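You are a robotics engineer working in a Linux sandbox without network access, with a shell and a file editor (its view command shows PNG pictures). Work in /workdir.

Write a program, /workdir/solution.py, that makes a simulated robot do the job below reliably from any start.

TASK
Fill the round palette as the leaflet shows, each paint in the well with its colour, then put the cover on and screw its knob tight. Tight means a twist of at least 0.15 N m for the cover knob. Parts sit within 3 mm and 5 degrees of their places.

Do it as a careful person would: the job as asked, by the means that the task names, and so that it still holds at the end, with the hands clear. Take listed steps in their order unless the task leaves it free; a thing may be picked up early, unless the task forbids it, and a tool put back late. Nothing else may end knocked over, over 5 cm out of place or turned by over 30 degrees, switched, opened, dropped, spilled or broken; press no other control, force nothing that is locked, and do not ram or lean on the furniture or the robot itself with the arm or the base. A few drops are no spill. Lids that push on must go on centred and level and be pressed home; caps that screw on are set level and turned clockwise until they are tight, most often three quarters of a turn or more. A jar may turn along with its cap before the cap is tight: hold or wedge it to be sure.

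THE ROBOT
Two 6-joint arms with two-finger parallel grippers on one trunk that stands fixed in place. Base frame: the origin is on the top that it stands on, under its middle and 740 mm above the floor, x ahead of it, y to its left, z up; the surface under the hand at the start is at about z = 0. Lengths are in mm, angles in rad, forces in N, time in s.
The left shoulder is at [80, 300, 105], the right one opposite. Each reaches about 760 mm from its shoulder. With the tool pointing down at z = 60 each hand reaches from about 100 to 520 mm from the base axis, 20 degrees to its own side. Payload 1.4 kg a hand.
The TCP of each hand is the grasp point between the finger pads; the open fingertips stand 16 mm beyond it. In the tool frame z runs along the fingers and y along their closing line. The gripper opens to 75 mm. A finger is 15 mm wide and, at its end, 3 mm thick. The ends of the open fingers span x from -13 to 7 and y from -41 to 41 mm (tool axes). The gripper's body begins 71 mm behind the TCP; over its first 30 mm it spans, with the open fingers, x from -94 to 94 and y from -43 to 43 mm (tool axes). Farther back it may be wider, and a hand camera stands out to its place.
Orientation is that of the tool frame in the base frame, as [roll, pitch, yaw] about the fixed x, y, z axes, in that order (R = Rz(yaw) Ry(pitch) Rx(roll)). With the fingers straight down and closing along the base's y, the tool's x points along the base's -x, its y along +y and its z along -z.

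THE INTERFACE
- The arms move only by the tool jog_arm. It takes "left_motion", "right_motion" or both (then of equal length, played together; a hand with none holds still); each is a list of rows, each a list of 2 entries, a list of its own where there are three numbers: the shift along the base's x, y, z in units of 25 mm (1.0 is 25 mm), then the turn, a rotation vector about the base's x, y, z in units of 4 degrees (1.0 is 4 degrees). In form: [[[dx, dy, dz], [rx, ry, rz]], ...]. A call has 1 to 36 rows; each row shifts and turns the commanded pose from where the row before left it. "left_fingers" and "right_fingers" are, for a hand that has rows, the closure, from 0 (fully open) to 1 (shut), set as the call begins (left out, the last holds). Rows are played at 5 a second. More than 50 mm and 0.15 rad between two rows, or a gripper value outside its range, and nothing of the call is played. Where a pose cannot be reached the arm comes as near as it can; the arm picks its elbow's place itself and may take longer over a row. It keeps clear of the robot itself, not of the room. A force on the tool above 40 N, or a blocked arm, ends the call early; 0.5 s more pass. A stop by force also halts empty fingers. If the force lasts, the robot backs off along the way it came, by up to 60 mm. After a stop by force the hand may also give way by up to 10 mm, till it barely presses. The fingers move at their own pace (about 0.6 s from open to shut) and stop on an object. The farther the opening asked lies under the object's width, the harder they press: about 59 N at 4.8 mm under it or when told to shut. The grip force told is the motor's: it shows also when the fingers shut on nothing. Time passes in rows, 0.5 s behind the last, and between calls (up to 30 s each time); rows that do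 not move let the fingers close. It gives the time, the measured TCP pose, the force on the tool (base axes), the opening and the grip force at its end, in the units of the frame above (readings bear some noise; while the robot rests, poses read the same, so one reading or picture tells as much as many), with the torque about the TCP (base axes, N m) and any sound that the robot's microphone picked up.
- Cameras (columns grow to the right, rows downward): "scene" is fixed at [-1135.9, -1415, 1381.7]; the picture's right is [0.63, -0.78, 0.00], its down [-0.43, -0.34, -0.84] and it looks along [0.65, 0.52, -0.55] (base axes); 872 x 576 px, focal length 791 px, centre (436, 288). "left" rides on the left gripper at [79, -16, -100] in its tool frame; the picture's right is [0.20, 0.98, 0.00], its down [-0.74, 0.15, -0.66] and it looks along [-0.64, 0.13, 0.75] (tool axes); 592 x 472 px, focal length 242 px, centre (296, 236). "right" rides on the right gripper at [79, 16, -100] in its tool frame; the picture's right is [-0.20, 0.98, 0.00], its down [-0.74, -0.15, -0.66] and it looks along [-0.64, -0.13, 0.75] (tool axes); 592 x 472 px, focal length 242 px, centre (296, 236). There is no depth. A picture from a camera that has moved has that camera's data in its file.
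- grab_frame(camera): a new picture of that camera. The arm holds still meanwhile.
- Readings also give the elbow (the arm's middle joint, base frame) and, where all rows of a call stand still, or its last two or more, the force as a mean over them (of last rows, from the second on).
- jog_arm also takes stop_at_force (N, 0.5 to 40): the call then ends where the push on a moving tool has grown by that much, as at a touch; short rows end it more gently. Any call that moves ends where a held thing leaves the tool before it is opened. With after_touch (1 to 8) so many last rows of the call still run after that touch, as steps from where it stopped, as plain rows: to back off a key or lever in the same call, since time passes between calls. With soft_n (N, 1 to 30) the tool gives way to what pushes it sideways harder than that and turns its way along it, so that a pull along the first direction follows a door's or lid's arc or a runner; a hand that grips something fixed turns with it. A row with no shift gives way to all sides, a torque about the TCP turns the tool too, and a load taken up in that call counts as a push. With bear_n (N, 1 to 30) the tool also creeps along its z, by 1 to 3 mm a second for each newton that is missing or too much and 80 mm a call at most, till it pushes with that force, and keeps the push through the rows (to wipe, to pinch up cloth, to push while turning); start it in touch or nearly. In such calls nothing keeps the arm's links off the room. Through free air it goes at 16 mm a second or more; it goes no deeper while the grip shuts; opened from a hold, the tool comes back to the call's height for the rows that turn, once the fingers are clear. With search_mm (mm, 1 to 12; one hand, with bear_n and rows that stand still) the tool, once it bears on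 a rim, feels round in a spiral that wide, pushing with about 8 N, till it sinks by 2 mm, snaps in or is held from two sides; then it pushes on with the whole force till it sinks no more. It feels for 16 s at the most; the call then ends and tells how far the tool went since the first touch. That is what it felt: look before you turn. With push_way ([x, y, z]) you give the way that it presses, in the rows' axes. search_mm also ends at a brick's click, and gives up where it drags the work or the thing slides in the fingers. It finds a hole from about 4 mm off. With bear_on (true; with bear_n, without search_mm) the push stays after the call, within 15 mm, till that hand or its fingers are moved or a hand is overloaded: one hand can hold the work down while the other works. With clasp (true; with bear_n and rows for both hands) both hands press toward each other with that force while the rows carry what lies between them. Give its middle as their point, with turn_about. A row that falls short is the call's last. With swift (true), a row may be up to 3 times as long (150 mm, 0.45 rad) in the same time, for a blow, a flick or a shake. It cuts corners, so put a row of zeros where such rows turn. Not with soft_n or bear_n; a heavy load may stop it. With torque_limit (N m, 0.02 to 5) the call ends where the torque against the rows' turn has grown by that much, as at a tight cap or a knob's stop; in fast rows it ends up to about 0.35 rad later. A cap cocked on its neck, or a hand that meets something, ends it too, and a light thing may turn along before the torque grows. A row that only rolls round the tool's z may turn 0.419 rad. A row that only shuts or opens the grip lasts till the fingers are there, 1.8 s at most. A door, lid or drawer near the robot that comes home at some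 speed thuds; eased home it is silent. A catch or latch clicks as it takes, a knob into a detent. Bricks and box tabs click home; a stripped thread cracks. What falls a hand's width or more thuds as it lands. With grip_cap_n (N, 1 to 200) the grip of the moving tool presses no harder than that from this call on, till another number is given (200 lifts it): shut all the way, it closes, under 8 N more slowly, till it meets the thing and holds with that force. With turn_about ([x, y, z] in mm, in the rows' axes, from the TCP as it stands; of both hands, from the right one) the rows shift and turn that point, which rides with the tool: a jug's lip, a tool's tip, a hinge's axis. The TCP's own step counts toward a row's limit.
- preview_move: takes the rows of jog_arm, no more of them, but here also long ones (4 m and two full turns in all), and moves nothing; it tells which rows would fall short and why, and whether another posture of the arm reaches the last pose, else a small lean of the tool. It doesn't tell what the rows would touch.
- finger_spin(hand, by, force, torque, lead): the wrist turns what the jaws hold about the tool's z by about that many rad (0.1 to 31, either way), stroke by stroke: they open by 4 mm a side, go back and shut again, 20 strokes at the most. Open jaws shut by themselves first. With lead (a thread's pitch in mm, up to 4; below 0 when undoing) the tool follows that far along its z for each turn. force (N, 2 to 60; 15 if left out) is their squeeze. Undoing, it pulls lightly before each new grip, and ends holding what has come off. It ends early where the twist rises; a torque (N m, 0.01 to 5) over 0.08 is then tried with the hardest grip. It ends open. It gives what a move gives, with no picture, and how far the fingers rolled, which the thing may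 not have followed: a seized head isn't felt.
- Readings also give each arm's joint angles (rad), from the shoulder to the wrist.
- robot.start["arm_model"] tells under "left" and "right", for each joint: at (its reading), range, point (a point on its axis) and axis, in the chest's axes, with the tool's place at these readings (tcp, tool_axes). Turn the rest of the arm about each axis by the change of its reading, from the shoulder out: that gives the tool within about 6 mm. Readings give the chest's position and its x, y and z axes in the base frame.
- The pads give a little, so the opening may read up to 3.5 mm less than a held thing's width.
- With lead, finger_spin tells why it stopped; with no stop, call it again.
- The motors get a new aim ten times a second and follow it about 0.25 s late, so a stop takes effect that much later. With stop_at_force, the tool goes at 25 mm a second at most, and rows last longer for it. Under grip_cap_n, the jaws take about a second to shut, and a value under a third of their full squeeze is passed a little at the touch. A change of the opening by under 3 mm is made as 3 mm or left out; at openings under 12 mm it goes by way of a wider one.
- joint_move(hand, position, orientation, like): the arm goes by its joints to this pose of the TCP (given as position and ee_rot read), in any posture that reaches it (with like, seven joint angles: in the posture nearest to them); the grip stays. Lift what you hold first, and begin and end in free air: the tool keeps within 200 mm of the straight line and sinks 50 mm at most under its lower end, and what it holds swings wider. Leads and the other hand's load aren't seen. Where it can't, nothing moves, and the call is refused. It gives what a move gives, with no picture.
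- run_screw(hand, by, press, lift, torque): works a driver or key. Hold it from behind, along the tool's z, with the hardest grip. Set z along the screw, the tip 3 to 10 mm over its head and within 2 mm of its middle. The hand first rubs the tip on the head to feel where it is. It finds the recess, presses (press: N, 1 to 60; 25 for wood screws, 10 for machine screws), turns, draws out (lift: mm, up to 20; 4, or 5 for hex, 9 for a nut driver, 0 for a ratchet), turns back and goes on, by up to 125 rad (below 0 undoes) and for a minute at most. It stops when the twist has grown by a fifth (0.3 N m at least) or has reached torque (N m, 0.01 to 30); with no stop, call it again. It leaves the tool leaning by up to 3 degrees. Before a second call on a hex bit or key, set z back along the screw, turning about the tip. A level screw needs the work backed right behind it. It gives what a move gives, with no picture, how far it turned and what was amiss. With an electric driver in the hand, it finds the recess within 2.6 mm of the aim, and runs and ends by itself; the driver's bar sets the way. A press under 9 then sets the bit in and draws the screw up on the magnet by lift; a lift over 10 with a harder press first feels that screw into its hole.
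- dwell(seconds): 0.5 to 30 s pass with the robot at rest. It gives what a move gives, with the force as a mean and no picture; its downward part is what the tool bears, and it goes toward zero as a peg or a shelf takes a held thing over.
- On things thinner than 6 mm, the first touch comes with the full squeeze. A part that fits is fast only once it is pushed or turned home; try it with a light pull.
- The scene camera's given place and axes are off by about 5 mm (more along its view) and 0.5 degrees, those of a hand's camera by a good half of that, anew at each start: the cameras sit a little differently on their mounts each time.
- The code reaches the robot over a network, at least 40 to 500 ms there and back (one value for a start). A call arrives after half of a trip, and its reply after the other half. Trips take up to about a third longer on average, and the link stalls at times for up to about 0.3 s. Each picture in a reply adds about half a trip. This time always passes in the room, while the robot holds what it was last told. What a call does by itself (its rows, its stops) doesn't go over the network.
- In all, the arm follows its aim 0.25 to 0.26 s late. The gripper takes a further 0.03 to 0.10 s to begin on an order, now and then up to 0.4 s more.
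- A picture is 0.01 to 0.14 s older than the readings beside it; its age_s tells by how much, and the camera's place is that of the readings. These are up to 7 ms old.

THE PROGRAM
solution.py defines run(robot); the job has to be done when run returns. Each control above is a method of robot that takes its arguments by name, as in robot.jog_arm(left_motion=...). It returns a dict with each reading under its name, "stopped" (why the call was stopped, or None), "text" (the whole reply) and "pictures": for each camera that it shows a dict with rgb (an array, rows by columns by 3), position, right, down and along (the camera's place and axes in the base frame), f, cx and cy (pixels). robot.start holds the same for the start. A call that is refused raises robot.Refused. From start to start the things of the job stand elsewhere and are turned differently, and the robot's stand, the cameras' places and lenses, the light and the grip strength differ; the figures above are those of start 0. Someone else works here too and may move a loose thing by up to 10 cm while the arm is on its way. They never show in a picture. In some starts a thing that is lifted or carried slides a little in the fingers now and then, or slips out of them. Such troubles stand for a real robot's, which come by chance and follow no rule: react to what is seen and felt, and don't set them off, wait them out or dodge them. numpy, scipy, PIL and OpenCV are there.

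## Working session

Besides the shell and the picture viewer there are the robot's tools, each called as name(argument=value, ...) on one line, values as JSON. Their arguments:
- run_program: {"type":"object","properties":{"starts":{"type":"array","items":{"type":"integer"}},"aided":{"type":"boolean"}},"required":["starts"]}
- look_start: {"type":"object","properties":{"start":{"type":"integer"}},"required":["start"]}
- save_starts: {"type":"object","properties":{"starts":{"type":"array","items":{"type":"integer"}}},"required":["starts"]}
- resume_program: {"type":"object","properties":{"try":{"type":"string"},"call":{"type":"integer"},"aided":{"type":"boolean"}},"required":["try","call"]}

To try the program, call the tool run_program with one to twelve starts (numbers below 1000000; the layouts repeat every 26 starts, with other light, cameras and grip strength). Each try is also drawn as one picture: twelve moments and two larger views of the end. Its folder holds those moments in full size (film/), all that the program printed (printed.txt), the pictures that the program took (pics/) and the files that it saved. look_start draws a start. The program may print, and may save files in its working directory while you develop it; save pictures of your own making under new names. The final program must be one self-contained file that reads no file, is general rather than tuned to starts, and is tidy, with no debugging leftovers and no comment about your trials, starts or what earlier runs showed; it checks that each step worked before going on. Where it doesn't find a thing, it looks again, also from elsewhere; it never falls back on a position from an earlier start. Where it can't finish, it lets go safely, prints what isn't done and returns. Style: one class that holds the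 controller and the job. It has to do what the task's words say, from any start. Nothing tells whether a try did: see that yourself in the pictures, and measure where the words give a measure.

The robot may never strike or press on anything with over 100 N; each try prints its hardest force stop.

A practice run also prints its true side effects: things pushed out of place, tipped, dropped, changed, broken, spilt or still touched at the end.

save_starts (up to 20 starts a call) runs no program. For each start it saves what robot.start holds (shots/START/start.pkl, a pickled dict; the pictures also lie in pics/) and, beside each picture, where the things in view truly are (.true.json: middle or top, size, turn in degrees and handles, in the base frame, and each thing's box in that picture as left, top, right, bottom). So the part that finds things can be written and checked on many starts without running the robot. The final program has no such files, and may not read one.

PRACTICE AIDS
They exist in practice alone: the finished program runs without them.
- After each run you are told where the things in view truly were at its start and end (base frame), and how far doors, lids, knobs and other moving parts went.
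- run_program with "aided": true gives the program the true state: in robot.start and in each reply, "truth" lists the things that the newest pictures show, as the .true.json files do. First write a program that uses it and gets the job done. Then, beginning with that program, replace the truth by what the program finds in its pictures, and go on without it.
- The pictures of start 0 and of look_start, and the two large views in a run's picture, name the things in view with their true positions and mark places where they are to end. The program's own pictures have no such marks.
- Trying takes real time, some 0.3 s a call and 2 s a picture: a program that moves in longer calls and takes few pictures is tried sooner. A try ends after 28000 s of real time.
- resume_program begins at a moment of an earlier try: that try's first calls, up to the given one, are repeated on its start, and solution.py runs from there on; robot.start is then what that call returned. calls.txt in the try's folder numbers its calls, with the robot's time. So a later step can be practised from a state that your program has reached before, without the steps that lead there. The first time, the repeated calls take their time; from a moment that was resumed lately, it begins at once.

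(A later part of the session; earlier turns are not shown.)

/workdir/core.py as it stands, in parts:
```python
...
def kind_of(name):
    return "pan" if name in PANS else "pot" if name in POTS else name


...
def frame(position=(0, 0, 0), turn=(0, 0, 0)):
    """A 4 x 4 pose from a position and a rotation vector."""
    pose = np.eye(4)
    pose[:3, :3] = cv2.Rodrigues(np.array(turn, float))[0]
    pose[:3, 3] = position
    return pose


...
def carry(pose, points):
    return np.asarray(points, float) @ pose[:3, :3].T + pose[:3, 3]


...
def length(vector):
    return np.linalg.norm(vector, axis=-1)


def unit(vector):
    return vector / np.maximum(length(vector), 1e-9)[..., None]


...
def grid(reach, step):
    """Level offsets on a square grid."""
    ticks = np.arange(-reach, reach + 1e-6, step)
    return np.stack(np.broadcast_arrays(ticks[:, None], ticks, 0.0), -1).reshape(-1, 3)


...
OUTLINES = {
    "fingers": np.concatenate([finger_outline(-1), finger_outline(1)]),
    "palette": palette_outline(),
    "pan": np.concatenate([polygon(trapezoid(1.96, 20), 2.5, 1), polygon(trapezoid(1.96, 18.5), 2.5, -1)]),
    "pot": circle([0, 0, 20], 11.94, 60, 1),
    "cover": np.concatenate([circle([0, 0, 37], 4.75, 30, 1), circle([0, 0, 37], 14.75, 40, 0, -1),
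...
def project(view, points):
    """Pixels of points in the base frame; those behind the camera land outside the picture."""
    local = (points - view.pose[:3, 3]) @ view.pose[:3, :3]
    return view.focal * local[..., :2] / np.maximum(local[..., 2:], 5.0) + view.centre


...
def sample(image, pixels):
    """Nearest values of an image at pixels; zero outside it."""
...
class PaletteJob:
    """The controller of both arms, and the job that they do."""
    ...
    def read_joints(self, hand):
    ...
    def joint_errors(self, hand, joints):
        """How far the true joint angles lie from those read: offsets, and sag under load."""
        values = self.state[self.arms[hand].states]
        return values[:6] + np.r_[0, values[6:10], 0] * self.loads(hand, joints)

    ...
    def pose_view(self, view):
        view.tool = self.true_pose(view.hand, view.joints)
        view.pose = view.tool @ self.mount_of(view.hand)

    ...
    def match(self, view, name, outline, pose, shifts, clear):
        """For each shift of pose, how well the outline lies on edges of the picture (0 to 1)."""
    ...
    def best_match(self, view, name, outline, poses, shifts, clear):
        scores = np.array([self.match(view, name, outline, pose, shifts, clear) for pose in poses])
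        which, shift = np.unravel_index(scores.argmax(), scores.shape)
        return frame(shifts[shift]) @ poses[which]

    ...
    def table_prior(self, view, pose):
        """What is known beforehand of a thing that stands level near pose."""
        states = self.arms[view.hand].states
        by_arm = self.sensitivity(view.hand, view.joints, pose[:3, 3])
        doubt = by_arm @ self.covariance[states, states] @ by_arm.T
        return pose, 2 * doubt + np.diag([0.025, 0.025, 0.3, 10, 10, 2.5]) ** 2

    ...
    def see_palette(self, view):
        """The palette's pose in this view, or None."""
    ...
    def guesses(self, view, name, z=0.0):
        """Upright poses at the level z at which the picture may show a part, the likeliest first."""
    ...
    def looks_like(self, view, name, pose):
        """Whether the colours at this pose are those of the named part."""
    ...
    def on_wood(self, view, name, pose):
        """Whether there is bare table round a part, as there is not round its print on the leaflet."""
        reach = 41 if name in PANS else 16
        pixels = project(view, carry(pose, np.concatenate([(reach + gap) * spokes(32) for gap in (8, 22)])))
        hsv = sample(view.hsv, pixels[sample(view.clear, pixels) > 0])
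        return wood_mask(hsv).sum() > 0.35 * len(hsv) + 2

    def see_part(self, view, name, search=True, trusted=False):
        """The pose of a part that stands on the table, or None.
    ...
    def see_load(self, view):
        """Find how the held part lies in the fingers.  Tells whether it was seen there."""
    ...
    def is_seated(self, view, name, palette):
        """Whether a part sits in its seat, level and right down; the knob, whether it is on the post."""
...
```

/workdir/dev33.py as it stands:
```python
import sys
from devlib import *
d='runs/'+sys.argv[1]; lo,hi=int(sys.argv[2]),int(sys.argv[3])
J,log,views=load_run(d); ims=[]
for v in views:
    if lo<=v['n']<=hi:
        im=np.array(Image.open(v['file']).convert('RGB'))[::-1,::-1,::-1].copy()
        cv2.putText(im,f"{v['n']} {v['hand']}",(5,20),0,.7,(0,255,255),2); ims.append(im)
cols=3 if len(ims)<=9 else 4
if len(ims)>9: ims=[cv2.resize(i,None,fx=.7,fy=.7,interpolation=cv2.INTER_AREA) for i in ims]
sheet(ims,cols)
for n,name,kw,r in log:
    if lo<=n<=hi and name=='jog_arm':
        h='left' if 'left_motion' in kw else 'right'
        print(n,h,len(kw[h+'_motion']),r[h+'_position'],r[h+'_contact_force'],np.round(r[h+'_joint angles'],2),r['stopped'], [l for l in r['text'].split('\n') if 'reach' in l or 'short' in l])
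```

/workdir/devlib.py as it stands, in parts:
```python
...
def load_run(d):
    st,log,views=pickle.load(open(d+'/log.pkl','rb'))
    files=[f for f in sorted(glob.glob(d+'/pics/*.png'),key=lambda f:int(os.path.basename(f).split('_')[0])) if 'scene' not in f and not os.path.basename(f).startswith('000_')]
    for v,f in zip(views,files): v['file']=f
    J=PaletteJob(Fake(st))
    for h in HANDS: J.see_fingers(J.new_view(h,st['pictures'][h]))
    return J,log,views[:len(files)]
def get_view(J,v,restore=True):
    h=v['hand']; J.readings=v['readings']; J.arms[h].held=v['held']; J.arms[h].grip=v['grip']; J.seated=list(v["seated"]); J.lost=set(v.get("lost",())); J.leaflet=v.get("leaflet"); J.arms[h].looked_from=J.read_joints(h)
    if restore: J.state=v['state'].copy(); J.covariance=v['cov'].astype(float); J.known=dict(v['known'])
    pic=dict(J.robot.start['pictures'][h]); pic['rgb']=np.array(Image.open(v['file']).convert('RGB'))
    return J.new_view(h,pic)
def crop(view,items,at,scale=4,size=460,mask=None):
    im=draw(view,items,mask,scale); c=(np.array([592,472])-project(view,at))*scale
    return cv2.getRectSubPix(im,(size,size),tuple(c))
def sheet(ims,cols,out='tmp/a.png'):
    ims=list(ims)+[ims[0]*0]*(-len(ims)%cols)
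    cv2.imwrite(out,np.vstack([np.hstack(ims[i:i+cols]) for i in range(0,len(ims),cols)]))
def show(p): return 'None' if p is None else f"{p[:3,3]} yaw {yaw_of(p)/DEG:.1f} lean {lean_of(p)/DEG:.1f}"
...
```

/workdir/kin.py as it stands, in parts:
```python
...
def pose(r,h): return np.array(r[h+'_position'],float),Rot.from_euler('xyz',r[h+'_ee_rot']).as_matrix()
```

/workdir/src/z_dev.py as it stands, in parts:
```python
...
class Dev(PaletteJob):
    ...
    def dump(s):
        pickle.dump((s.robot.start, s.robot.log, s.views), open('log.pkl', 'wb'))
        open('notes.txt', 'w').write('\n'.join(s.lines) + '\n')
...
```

View /workdir/tmp/b.png

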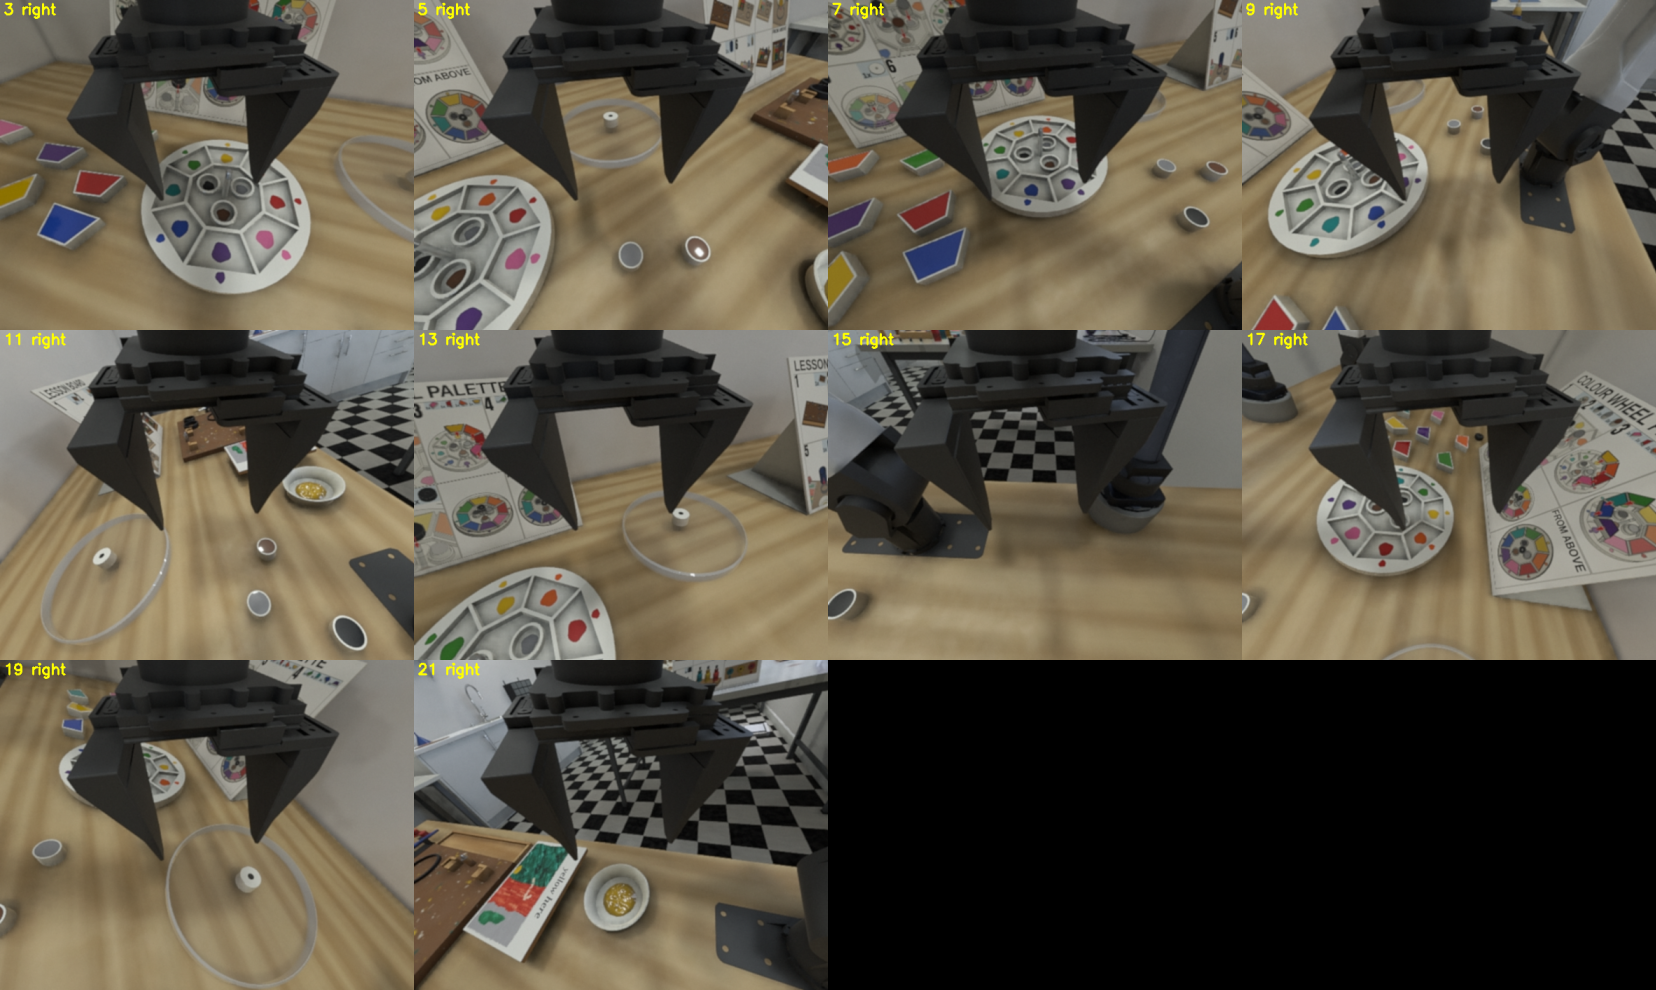

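```bash
cd /workdir && cat > dev62.py <<'E'
import sys
from devlib import *
d='runs/'+sys.argv[1]; name=sys.argv[2]; at=np.array(eval(sys.argv[3]),float); ns=[int(a) for a in sys.argv[4:]]
J,log,views=load_run(d); ims=[]
for v in views:
    if v['n']>max(ns): break
    view=get_view(J,v)
    if v['n'] not in ns: continue
    J.see_palette(view)
    gs=J.guesses(view,name)
    print(v['n'],'guesses',[np.round(g[:2,3]).tolist() for g in gs])
    O=OUTLINES[kind_of(name)]
    g=J.best_match(view,name,O[length(O[:,0])<50],[frame(at)],grid(30,1),view.clear)
    px=project(view,carry(g,[0,0,37])); print('  best',g[:3,3],'hsv centre',sample(view.hsv,px[None]), 'match',J.match(view,name,O[length(O[:,0])<50][::3],g,np.zeros((1,3)),view.clear))
    for g in [g]+[x for x in gs if length(x[:3,3]-at)<35]:
        fit=J.fit(view,name,O,g,J.table_prior(view,g),view.clear)
        if fit:
            sight=(view.pose-fit.pose)[:3,3]
            print('  fit',show(fit.pose),'q %.2f shown %.2f'%(fit.quality,fit.shown),'like',J.looks_like(view,name,fit.pose),'wood',J.on_wood(view,name,fit.pose),'steep %.2f dist %.0f'%(unit(sight)[2],length(sight)))
    ims.append(crop(view,[(O,fit.pose)],carry(g,[0,0,30]),scale=3,size=600))
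sheet(ims,2)
E
python3 dev62.py 040_start68 cover '[445,-500,0]' 5 11 13 19
```

```text
5 guesses [[413.0, -249.0], [153.0, -605.0], [413.0, -236.0], [139.0, -606.0], [413.0, -224.0], [213.0, -373.0], [127.0, -604.0], [301.0, -305.0]]
  best [ 447. -502.    0.] hsv centre [[52.24  0.07 90.22]] match [0.64]
  fit [ 449.84 -504.02   -1.64] yaw -0.8 lean 1.0 q 0.79 shown 0.82 like True wood True steep 0.60 dist 389
11 guesses [[442.0, -504.0], [-29.0, -529.0], [-26.0, -469.0], [-30.0, -564.0], [176.0, -438.0], [-39.0, -517.0], [147.0, -327.0], [-30.0, -552.0]]
  best [ 442. -505.    0.] hsv centre [[46.47  0.07 70.68]] match [0.67]
  fit [ 444.47 -506.86   -2.17] yaw 0.2 lean 0.7 q 0.70 shown 0.93 like True wood True steep 0.69 dist 383
  fit [ 444.5  -506.86   -2.21] yaw 0.3 lean 0.7 q 0.70 shown 0.93 like True wood True steep 0.69 dist 383
13 guesses [[445.0, -501.0], [416.0, -181.0], [423.0, -237.0], [419.0, -249.0], [419.0, -201.0], [422.0, -225.0], [374.0, -299.0], [630.0, -29.0]]
  best [ 445. -502.    0.] hsv centre [[56.77  0.07 69.04]] match [0.64]
  fit [ 445.17 -501.7     0.31] yaw 0.1 lean 1.0 q 0.69 shown 0.86 like True wood True steep 0.69 dist 363
  fit [ 445.19 -501.72    0.26] yaw -0.2 lean 0.9 q 0.71 shown 0.86 like True wood True steep 0.69 dist 363
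19 guesses [[444.0, -502.0], [418.0, -268.0], [423.0, -252.0], [222.0, -395.0], [669.0, -626.0], [507.0, -358.0], [669.0, -552.0], [669.0, -587.0]]
  best [ 445. -502.    0.] hsv centre [[43.42  0.07 45.59]] match [0.71]
  fit [ 444.1  -502.33    0.72] yaw 0.0 lean 0.1 q 0.75 shown 0.95 like True wood True steep 0.84 dist 278
  fit [ 444.07 -502.34    0.77] yaw 0.0 lean 0.1 q 0.75 shown 0.95 like True wood True steep 0.84 dist 278
```

View /workdir/tmp/a.png

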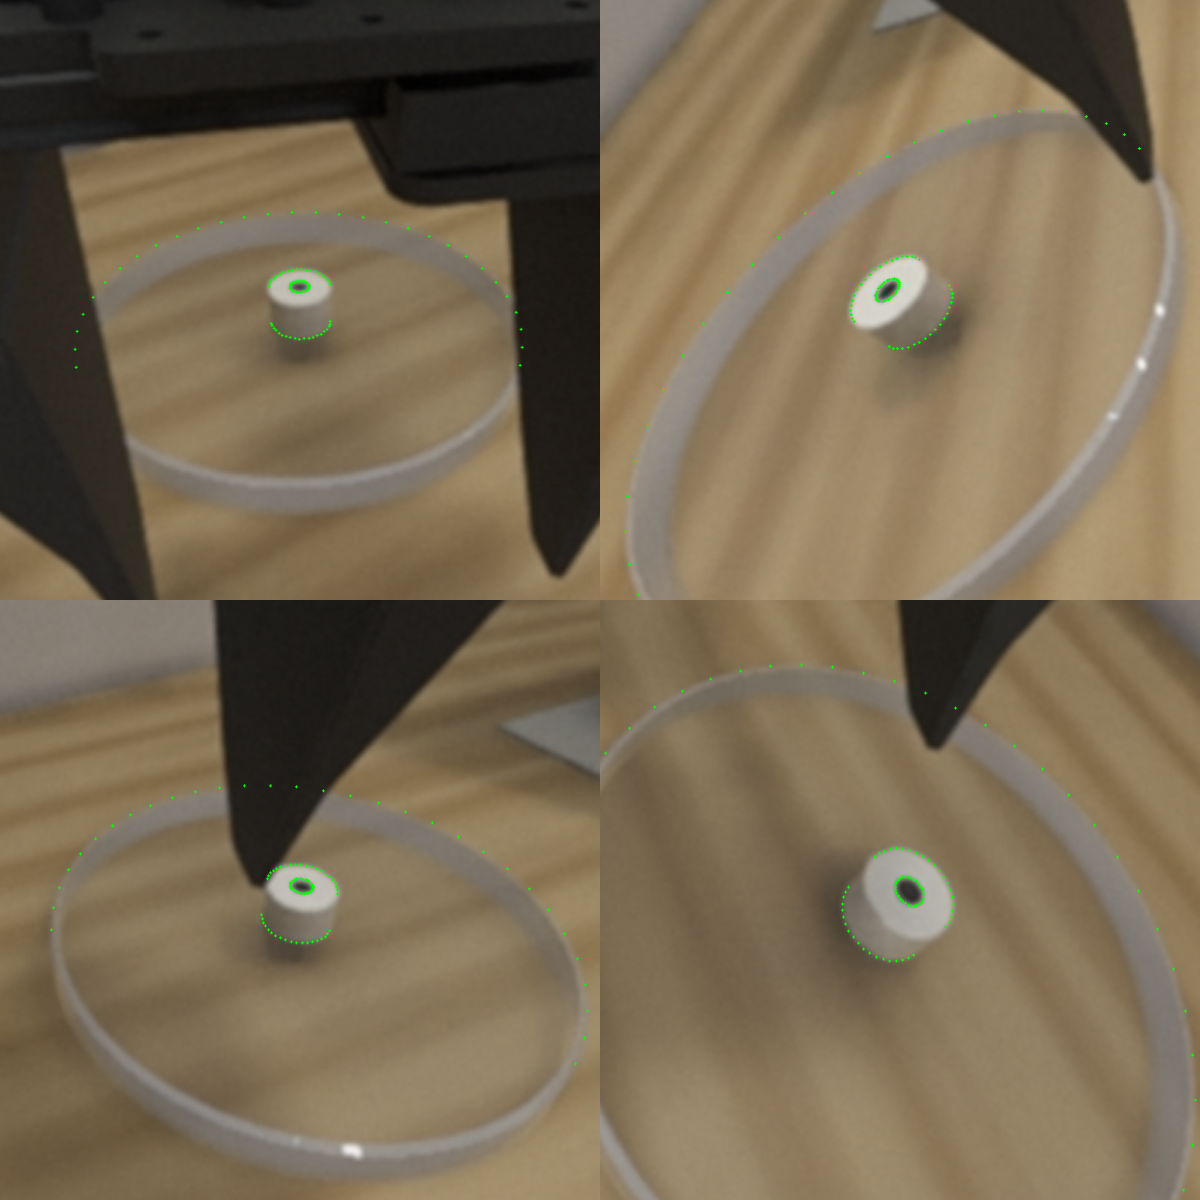

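```bash
cd /workdir && ls runs | wc -l; cat > dev63.py <<'E'
import sys
from devlib import *
from multiprocessing import Pool
W={'old':(0,.5,.5),'B':(0,0,1),'B-R':(-.5,0,1.5),'2B-R':(-1,0,2)}
def chan(view,w):
    image=view.rgb@np.float32(w); soft=cv2.GaussianBlur(image,(0,0),1.1)
    view.channels['white']=cv2.GaussianBlur(image,(0,0),0.6),np.stack(np.gradient(soft)[::-1],-1)
def one(d):
    J,log,views=load_run(d); out=[]
    T=None
    for n,name,kw,r in log:
        for t in r.get('truth') or []:
            if t['name']=='palette cover' and T is None: T=np.array(t['centre'])*[1,1,0]
    O=OUTLINES['cover']
    for v in views[:9]:
        view=get_view(J,v)
        if v['hand']!='right' or v['held']: continue
        J.see_palette(view)
        row={}
        for k,w in W.items():
            chan(view,w); tq=0; fq=0
            for g in J.guesses(view,'cover'):
                fit=J.fit(view,'cover',O,g,J.table_prior(view,g),view.clear)
                if not fit or fit.shown<.55 or not J.looks_like(view,'cover',fit.pose) or not J.on_wood(view,'cover',fit.pose): continue
                sight=(view.pose-fit.pose)[:3,3]
                if unit(sight)[2]<.47: continue
                if length(fit.pose[:2,3]-T[:2])<30: tq=max(tq,fit.quality)
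                else: fq=max(fq,fit.quality)
            row[k]=(tq,fq)
        out.append((d,v['n'],row))
    return out
if __name__=='__main__':
    ds=sorted(glob.glob('runs/036_*')+glob.glob('runs/040_*')+glob.glob('runs/035_*'))
    ds=[d for d in ds if os.path.exists(d+'/log.pkl')]
    R=[r for o in Pool(2).map(one,ds) for r in o]
    pickle.dump(R,open('tmp/cov.pkl','wb'))
    for k in W:
        t=np.array([r[2][k][0] for r in R]); f=np.array([r[2][k][1] for r in R])
        print(k,'true n',(t>0).sum(),'pass',(t>.78).sum(),'pct',np.percentile(t[t>0],[0,5,25,50]),'false top',np.sort(f)[-6:])
E
OMP_NUM_THREADS=1 timeout 560 python3 dev63.py
```

```text
109multiprocessing.pool.RemoteTraceback: 
"""
Traceback (most recent call last):
  File "/workdir/dev63.py", line 9, in one
    J,log,views=load_run(d); out=[]
                ~~~~~~~~^^^
  File "/workdir/devlib.py", line 26, in load_run
    J=PaletteJob(Fake(st))
  File "/workdir/core.py", line 394, in __init__
    self.arms = {hand: self.new_arm(hand) for hand in HANDS}
                       ~~~~~~~~~~~~^^^^^^
  File "/workdir/core.py", line 424, in new_arm
    picture = self.readings["pictures"][hand]
              ~~~~~~~~~~~~~^^^^^^^^^^^^
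TypeError: 'NoneType' object is not subscriptable
"""

The above exception was the direct cause of the following exception:

Traceback (most recent call last):
  File "/workdir/dev63.py", line 35, in <module>
    R=[r for o in Pool(2).map(one,ds) for r in o]
                  ~~~~~~~~~~~^^^^^^^^
TypeError: 'NoneType' object is not subscriptable
```

```bash
cd /workdir && ls runs | cut -c1-3 | uniq -c | tr '\n' ' '; sed -i "s/ds=\[d for d in ds if os.path.exists(d+'\/log.pkl')\]/ds=[d for d in sorted(glob.glob('runs\/*')) if os.path.exists(d+'\/log.pkl') and os.path.exists(d+'\/cp_black.pkl') and os.path.exists(d+'\/pics')][-44:]; print(len(ds))/" dev63.py; OMP_NUM_THREADS=1 timeout 560 python3 dev63.py
```

```text
      1 003       1 004       4 005       2 006       1 007       1 008       1 009       1 010       1 011       1 012       1 013       4 014       4 015       1 016       8 017      12 018       5 019       1 020       1 021       1 022      12 023       2 024       1 025       6 026       1 027       1 028       1 029       1 030       1 031       1 032       1 033       1 034       1 035      12 036       1 037       1 038       1 039      12 040 44
old true n 89 pass 55 pct [0.59 0.67 0.74 0.83] false top [0.43 0.45 0.45 0.46 0.51 0.53]
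B true n 89 pass 68 pct [0.68 0.73 0.79 0.86] false top [0.44 0.45 0.45 0.47 0.48 0.51]
B-R true n 89 pass 72 pct [0.69 0.75 0.8  0.86] false top [0.45 0.45 0.46 0.49 0.49 0.53]
2B-R true n 89 pass 70 pct [0.73 0.74 0.79 0.9 ] false top [0.44 0.45 0.45 0.46 0.49 0.51]
```

```bash
cd /workdir && cat > dev64.py <<'E'
import sys
from devlib import *
from multiprocessing import Pool
W={'old':(0,.5,.5),'B':(0,0,1),'B-R':(-.5,0,1.5)}
class JJ(PaletteJob):
    w=None
    def channel(s,view,name):
        if name!='cover': return PaletteJob.channel(view,name)
        if s.w not in view.channels:
            image=view.rgb@np.float32(s.w); soft=cv2.GaussianBlur(image,(0,0),1.1)
            view.channels[s.w]=cv2.GaussianBlur(image,(0,0),0.6),np.stack(np.gradient(soft)[::-1],-1)
        return view.channels[s.w]
    def fit(s,view,name,*a,**k):
        f=super().fit(view,name,*a,**k)
        if name=='cover': s.last=f
        return f
def one(d):
    J,log,views=load_run(d); out=[]; J.__class__=JJ; J.w=W['old']
    for i,v in enumerate(views):
        pre=len(v['seated'])==11
        if not pre:
            if i%3==0 or i<10: get_view(J,v)
            continue
        view=get_view(J,v)
        row={}
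        kind='held' if v['held']=='cover' else 'seated' if 'cover' in v['lost'] else 'table'
        for k,w in W.items():
            J.w=w; J.last=None; J.state=v['state'].copy(); J.covariance=v['cov'].astype(float); J.known=dict(v['known']); J.arms[v['hand']].grip=v['grip']; J.pose_view(view)
            if kind=='held': ok=J.see_load(view)
            elif kind=='seated':
                p=J.see_palette(view); ok=p is not None and J.is_seated(view,'cover',p)
            else: ok=J.see_part(view,'cover',False,True) is not None
            row[k]=(ok,J.last.quality if J.last else 0,J.last.pose[:3,3] if J.last else np.zeros(3))
        out.append((d,v['n'],kind,row))
    return out
if __name__=='__main__':
    ds=[d for d in sorted(glob.glob('runs/*')) if os.path.exists(d+'/log.pkl') and os.path.exists(d+'/cp_knob.pkl') and os.path.exists(d+'/cp_black.pkl')][-34:]
    R=[r for o in Pool(2).map(one,ds) for r in o]
    for kind in ('held','seated','table'):
        S=[r[3] for r in R if r[2]==kind]
        for k in W:
            q=np.array([s[k][1] for s in S]); dp=np.array([s[k][2]-s['old'][2] for s in S if s[k][0] and s['old'][0]])
            print(kind,k,len(S),'ok',sum(s[k][0] for s in S),'q',np.percentile(q,[0,5,25,50]),'d',dp.mean(0),dp.std(0),np.abs(dp).max(0))
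E
OMP_NUM_THREADS=1 timeout 560 python3 dev64.py
```

```text
held old 103 ok 103 q [0.59 0.66 0.76 0.81] d [0. 0. 0.] [0. 0. 0.] [0. 0. 0.]
held B 103 ok 103 q [0.61 0.68 0.76 0.82] d [-0.01  0.    0.01] [0.04 0.03 0.02] [0.21 0.12 0.09]
held B-R 103 ok 103 q [0.63 0.66 0.78 0.83] d [-0.    0.    0.01] [0.07 0.04 0.03] [0.44 0.16 0.11]
seated old 40 ok 34 q [0.   0.   0.71 0.78] d [0. 0. 0.] [0. 0. 0.] [0. 0. 0.]
seated B 40 ok 34 q [0.   0.   0.73 0.8 ] d [-0.04 -0.    0.04] [0.09 0.03 0.1 ] [0.31 0.14 0.34]
seated B-R 40 ok 34 q [0.   0.   0.75 0.81] d [-0.07 -0.    0.06] [0.11 0.03 0.12] [0.42 0.13 0.41]
table old 129 ok 115 q [0.   0.66 0.78 0.84] d [0. 0. 0.] [0. 0. 0.] [0. 0. 0.]
table B 129 ok 115 q [0.   0.67 0.8  0.84] d [-0.07  0.06  0.12] [0.13 0.12 0.21] [0.67 0.52 0.93]
table B-R 129 ok 121 q [0.   0.69 0.78 0.84] d [-0.12  0.1   0.22] [0.19 0.15 0.28] [0.69 0.61 1.01]
```

```bash
cd /workdir && cat > dev65.py <<'E'
import sys
from devlib import *
for d,lo,hi in (('runs/040_start64',160,200),('runs/023_start38',0,9999)):
    J,log,views=load_run(d)
    print(d, J.robot.start['arm_model']['right']['range'])
    vs=[v for v in views if v['hand']=='right']
    for n,name,kw,r in log:
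        if lo<=n<=hi and name=='jog_arm' and 'right_motion' in kw and r['right_joint angles'][4]>1.37:
            v=max((v for v in vs if v['n']<=n),key=lambda v:v['n'],default=vs[0]); J.state=v['state'].copy(); J.readings=r
            q=J.read_joints('right'); e=J.joint_errors('right',q)
            print(n,np.round(r['right_joint angles'],3).tolist(),'err',np.round(e,3).tolist(),'true pitch %.3f'%(q[3]+e[3]+np.pi/2), 'F',r['right_contact_force'],'M',r['right_moment'])
E
python3 dev65.py | cut -c1-220 | head -60
```

```text
runs/040_start64 [[-2.58309, 3.01942], [-1.53589, 2.05949], [0.0, 0.0], [0.03491, 3.05433], [-1.53589, 1.53589], [0.03491, 3.10669], [-2.05949, 2.05949]]
169 [0.663, 0.979, 0.0, 0.593, 1.408, 1.55, -1.134] err [-0.026, -0.001, 0.018, 0.055, -0.021, -0.034] true pitch 1.464 F [-7.4, -5.8, -4.2] M [0.2, -0.23, -0.03]
171 [0.675, 1.049, 0.0, 0.504, 1.386, 1.553, -1.134] err [-0.027, 0.0, 0.019, 0.054, -0.02, -0.034] true pitch 1.440 F [1.7, 1.2, 0.0] M [0.21, -0.24, 0.04]
172 [0.679, 0.998, 0.0, 0.63, 1.424, 1.552, -1.131] err [-0.027, 0.0, 0.019, 0.052, -0.02, -0.034] true pitch 1.476 F [2.7, 1.8, -0.7] M [0.19, -0.28, -0.01]
174 [0.677, 1.023, 0.0, 0.667, 1.426, 1.552, -1.134] err [-0.027, 0.018, 0.021, 0.051, -0.02, -0.034] true pitch 1.477 F [-3.5, -2.3, -2.0] M [0.16, -0.18, -0.01]
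175 [0.675, 1.002, 0.0, 0.658, 1.422, 1.546, -1.133] err [-0.027, 0.018, 0.022, 0.052, -0.02, -0.034] true pitch 1.476 F [-0.9, -0.6, -0.8] M [0.04, -0.05, -0.03]
177 [0.675, 1.002, 0.0, 0.667, 1.422, 1.548, -1.134] err [-0.027, 0.018, 0.022, 0.052, -0.02, -0.034] true pitch 1.473 F [-0.9, -0.1, 0.0] M [0.08, -0.03, -0.04]
178 [0.675, 1.002, 0.0, 0.654, 1.429, 1.546, -1.136] err [-0.027, 0.018, 0.022, 0.052, -0.02, -0.034] true pitch 1.481 F [2.3, 2.0, -1.3] M [0.21, -0.28, 0.0]
180 [0.675, 1.0, 0.0, 0.667, 1.431, 1.546, -1.136] err [-0.027, 0.018, 0.022, 0.052, -0.02, -0.034] true pitch 1.482 F [2.6, 1.9, 0.3] M [0.22, -0.24, -0.01]
181 [0.675, 0.981, 0.0, 0.691, 1.436, 1.546, -1.136] err [-0.027, 0.018, 0.021, 0.051, -0.02, -0.034] true pitch 1.488 F [2.9, 2.2, -0.9] M [0.17, -0.22, 0.0]
183 [0.675, 0.979, 0.0, 0.693, 1.436, 1.546, -1.136] err [-0.027, 0.018, 0.021, 0.051, -0.02, -0.034] true pitch 1.487 F [3.2, 3.1, -1.0] M [0.15, -0.19, 0.01]
184 [0.675, 0.965, 0.0, 0.696, 1.44, 1.546, -1.136] err [-0.027, 0.018, 0.022, 0.052, -0.02, -0.034] true pitch 1.490 F [2.5, 2.5, -1.3] M [0.19, -0.27, 0.0]
186 [0.675, 0.965, 0.0, 0.696, 1.438, 1.546, -1.136] err [-0.027, 0.018, 0.022, 0.052, -0.02, -0.034] true pitch 1.491 F [2.0, 1.9, -0.7] M [0.2, -0.23, -0.01]
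187 [0.675, 0.951, 0.0, 0.703, 1.442, 1.546, -1.136] err [-0.027, 0.018, 0.022, 0.052, -0.02, -0.034] true pitch 1.492 F [2.5, 3.2, 0.1] M [0.21, -0.25, 0.01]
189 [0.675, 0.951, 0.0, 0.703, 1.442, 1.546, -1.136] err [-0.027, 0.018, 0.022, 0.052, -0.02, -0.034] true pitch 1.492 F [2.3, 1.7, -0.4] M [0.21, -0.23, 0.02]
190 [0.677, 0.93, 0.0, 0.726, 1.445, 1.546, -1.136] err [-0.027, 0.018, 0.021, 0.052, -0.02, -0.034] true pitch 1.496 F [2.5, 1.8, -0.1] M [0.2, -0.27, 0.05]
192 [0.675, 0.93, 0.0, 0.728, 1.445, 1.546, -1.136] err [-0.027, 0.018, 0.021, 0.052, -0.02, -0.034] true pitch 1.496 F [3.2, 2.1, -1.8] M [0.17, -0.23, 0.0]
193 [0.675, 0.908, 0.0, 0.75, 1.449, 1.548, -1.136] err [-0.027, 0.018, 0.021, 0.051, -0.02, -0.034] true pitch 1.500 F [5.5, 5.1, 0.2] M [0.12, -0.16, -0.01]
195 [0.675, 0.908, 0.0, 0.75, 1.449, 1.546, -1.136] err [-0.027, 0.018, 0.021, 0.051, -0.02, -0.034] true pitch 1.501 F [2.7, 1.7, -1.0] M [0.19, -0.18, 0.0]
196 [0.677, 0.894, 0.0, 0.759, 1.452, 1.546, -1.136] err [-0.027, 0.018, 0.021, 0.051, -0.02, -0.034] true pitch 1.503 F [0.1, -0.7, -2.3] M [0.22, -0.24, 0.03]
197 [0.675, 0.894, 0.0, 0.761, 1.45, 1.546, -1.136] err [-0.027, 0.018, 0.021, 0.051, -0.02, -0.034] true pitch 1.502 F [0.8, 0.4, -1.0] M [0.21, -0.19, -0.01]
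198 [0.675, 0.873, 0.0, 0.778, 1.454, 1.546, -1.136] err [-0.027, 0.018, 0.021, 0.051, -0.02, -0.034] true pitch 1.506 F [0.9, 1.5, 0.6] M [0.17, -0.18, 0.0]
runs/023_start38 [[-2.58309, 3.01942], [-1.53589, 2.05949], [0.0, 0.0], [0.03491, 3.05433], [-1.53589, 1.53589], [0.03491, 3.10669], [-2.05949, 2.05949]]
176 [0.665, 0.977, 0.0, 0.595, 1.408, 1.559, -1.136] err [-0.025, -0.0, 0.019, 0.052, -0.018, -0.032] true pitch 1.462 F [-6.6, -6.5, -3.7] M [0.16, -0.23, 0.01]
178 [0.677, 1.033, 0.0, 0.562, 1.4, 1.553, -1.131] err [-0.027, 0.001, 0.019, 0.051, -0.018, -0.033] true pitch 1.450 F [0.2, 1.7, -1.3] M [0.12, -0.21, 0.0]
180 [0.679, 1.037, 0.0, 0.559, 1.403, 1.553, -1.131] err [-0.027, 0.001, 0.019, 0.051, -0.018, -0.033] true pitch 1.454 F [2.8, 2.0, 0.0] M [0.13, -0.15, -0.02]
181 [0.679, 0.826, 0.0, 0.681, 1.449, 1.553, -1.094] err [-0.027, 0.001, 0.019, 0.052, -0.018, -0.033] true pitch 1.501 F [5.4, 3.3, 1.2] M [0.19, -0.21, 0.02]
182 [0.679, 0.826, 0.0, 0.686, 1.435, 1.555, -1.094] err [-0.027, 0.001, 0.019, 0.052, -0.018, -0.033] true pitch 1.485 F [1.4, 1.7, 1.7] M [0.02, -0.01, 0.04]
184 [0.679, 0.826, 0.0, 0.688, 1.435, 1.555, -1.094] err [-0.027, 0.001, 0.019, 0.052, -0.018, -0.033] true pitch 1.487 F [3.0, 1.9, 0.4] M [0.05, 0.0, -0.01]
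185 [0.679, 0.696, 0.0, 0.864, 1.408, 1.555, -1.094] err [-0.027, 0.0, 0.019, 0.052, -0.018, -0.033] true pitch 1.460 F [5.6, 4.8, 2.4] M [-0.04, 0.02, -0.02]
186 [0.681, 0.698, 0.0, 0.869, 1.407, 1.555, -1.094] err [-0.027, 0.0, 0.019, 0.051, -0.018, -0.033] true pitch 1.459 F [2.5, 2.4, 0.8] M [-0.01, 0.05, 0.03]
193 [0.478, 0.599, 0.0, 1.098, 1.377, 1.541, 1.819] err [-0.027, 0.004, 0.02, 0.051, -0.02, -0.031] true pitch 1.428 F [-2.3, -1.4, -3.4] M [0.01, -0.07, -0.03]
194 [0.48, 0.599, 0.0, 1.096, 1.377, 1.541, 1.819] err [-0.027, 0.004, 0.02, 0.051, -0.02, -0.031] true pitch 1.428 F [-0.4, 0.6, -0.4] M [-0.02, -0.01, -0.01]
```

```bash
cd /workdir && python3 dev33.py 040_start64 164 182 > /dev/null; python3 - <<'E'
import pickle, numpy as np
np.set_printoptions(suppress=True, precision=2, linewidth=170)
start,log,views=pickle.load(open('runs/040_start64/log.pkl','rb'))
T={}
for n,name,kw,r in log[:200]:
    for t in r.get('truth') or []: T[t['name']]=t
    if 165<=n<=178 and name=='jog_arm':
        m=np.array(kw['right_motion']); print(n,'shift',m[:,0].sum(0)*25,'turn',m[:,1].sum(0)*4,'pos',r['right_position'],'rot',r['right_ee_rot'],r['right_joint angles'],r['right_contact_force'],r['time'])
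for k in ('palette leaflet','round palette'): print(T[k])
print([ (v['n'],v['leaflet']) for v in views if 160<v['n']<180])
E
ls runs/040_start64 runs/040_start64/film
```

```text
165 shift [ -0.81   0.88 -19.43] turn [-0.33  0.13  0.34] pos [463.2, -212.8, 39.1] rot [-3.079, 0.031, -1.525] [0.311, 0.552, 0.0, 1.457, 1.063, 1.557, -1.306] [-0.8, -0.3, 0.5] 288.3
166 shift [0. 0. 0.] turn [0. 0. 0.] pos [464.0, -212.7, 39.3] rot [-3.075, 0.033, -1.525] [0.311, 0.552, 0.0, 1.459, 1.059, 1.557, -1.304] [-0.4, 0.3, -0.1] 289.7
167 shift [ 0.93 -0.71 33.33] turn [ 0.13 -0.66 -0.13] pos [462.1, -213.2, 61.0] rot [-3.095, 0.028, -1.525] [0.311, 0.548, 0.0, 1.375, 1.164, 1.557, -1.304] [0.1, -0.4, -1.8] 290.9
169 shift [ -0.52 185.19  -4.46] turn [ 0.83  0.8  11.05] pos [479.7, -18.2, 70.6] rot [-3.006, 0.086, -1.335] [0.663, 0.979, 0.0, 0.593, 1.408, 1.55, -1.134] [-7.4, -5.8, -4.2] 294.0
171 shift [ 6.28  9.45 -6.32] turn [ 0.83 -0.99  0.18] pos [491.5, -1.8, 60.7] rot [-2.966, 0.099, -1.319] [0.675, 1.049, 0.0, 0.504, 1.386, 1.553, -1.134] [1.7, 1.2, 0.0] 296.9
172 shift [-22.41 -16.18  -3.05] turn [-3.92  5.11  0.1 ] pos [466.4, -18.7, 52.3] rot [-3.068, 0.054, -1.328] [0.679, 0.998, 0.0, 0.63, 1.424, 1.552, -1.131] [2.7, 1.8, -0.7] 299.6
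174 shift [  2.13   0.96 -16.39] turn [0.07 0.01 0.  ] pos [459.8, -25.6, 31.6] rot [-3.126, 0.029, -1.33] [0.677, 1.023, 0.0, 0.667, 1.426, 1.552, -1.134] [-3.5, -2.3, -2.0] 303.7
175 shift [9.92 8.18 6.72] turn [ 2.36 -2.84 -0.04] pos [463.1, -23.0, 43.5] rot [-3.098, 0.047, -1.332] [0.675, 1.002, 0.0, 0.658, 1.422, 1.546, -1.133] [-0.9, -0.6, -0.8] 307.0
177 shift [0. 0. 0.] turn [0. 0. 0.] pos [461.4, -24.3, 41.0] rot [-3.105, 0.042, -1.33] [0.675, 1.002, 0.0, 0.667, 1.422, 1.548, -1.134] [-0.9, -0.1, 0.0] 309.9
178 shift [-66.11 -52.13  73.55] turn [-3.77  5.07 -3.43] pos [462.6, -23.8, 44.2] rot [-3.1, 0.045, -1.328] [0.675, 1.002, 0.0, 0.654, 1.429, 1.546, -1.136] [2.3, 2.0, -1.3] 311.1
{'name': 'palette leaflet', 'centre': [638.0, -200.0, 133.0], 'size': [420.0, 193.0, 265.0], 'yaw': -90.0, 'tilt': 0, 'foot_top_z': [0.0, 265.0]}
{'name': 'round palette', 'centre': [389.0, -221.0, 35.0], 'size': [226.0, 226.0, 70.0], 'yaw': -89.0, 'tilt': 0, 'foot_top_z': [0.0, 70.0]}
[(162, array([ 532., -215.,    0.])), (164, array([ 532., -215.,    0.])), (168, array([ 532., -215.,    0.])), (170, array([ 527., -210.,    0.])), (173, array([ 527., -215.,    0.]))]
runs/040_start64:
calls.txt
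cp_black.pkl
cp_brown.pkl
cp_green.pkl
cp_grey.pkl
cp_orange.pkl
cp_pink.pkl
cp_red.pkl
cp_yellow.pkl
film
film.png
log.pkl
notes.txt
pics
printed.txt
solution.py

runs/040_start64/film:
00_0s.png
01_19s.png
02_38s.png
03_67s.png
04_89s.png
05_110s.png
06_131s.png
07_159s.png
08_194s.png
09_247s.png
10_294s.png
11_338s.png
```

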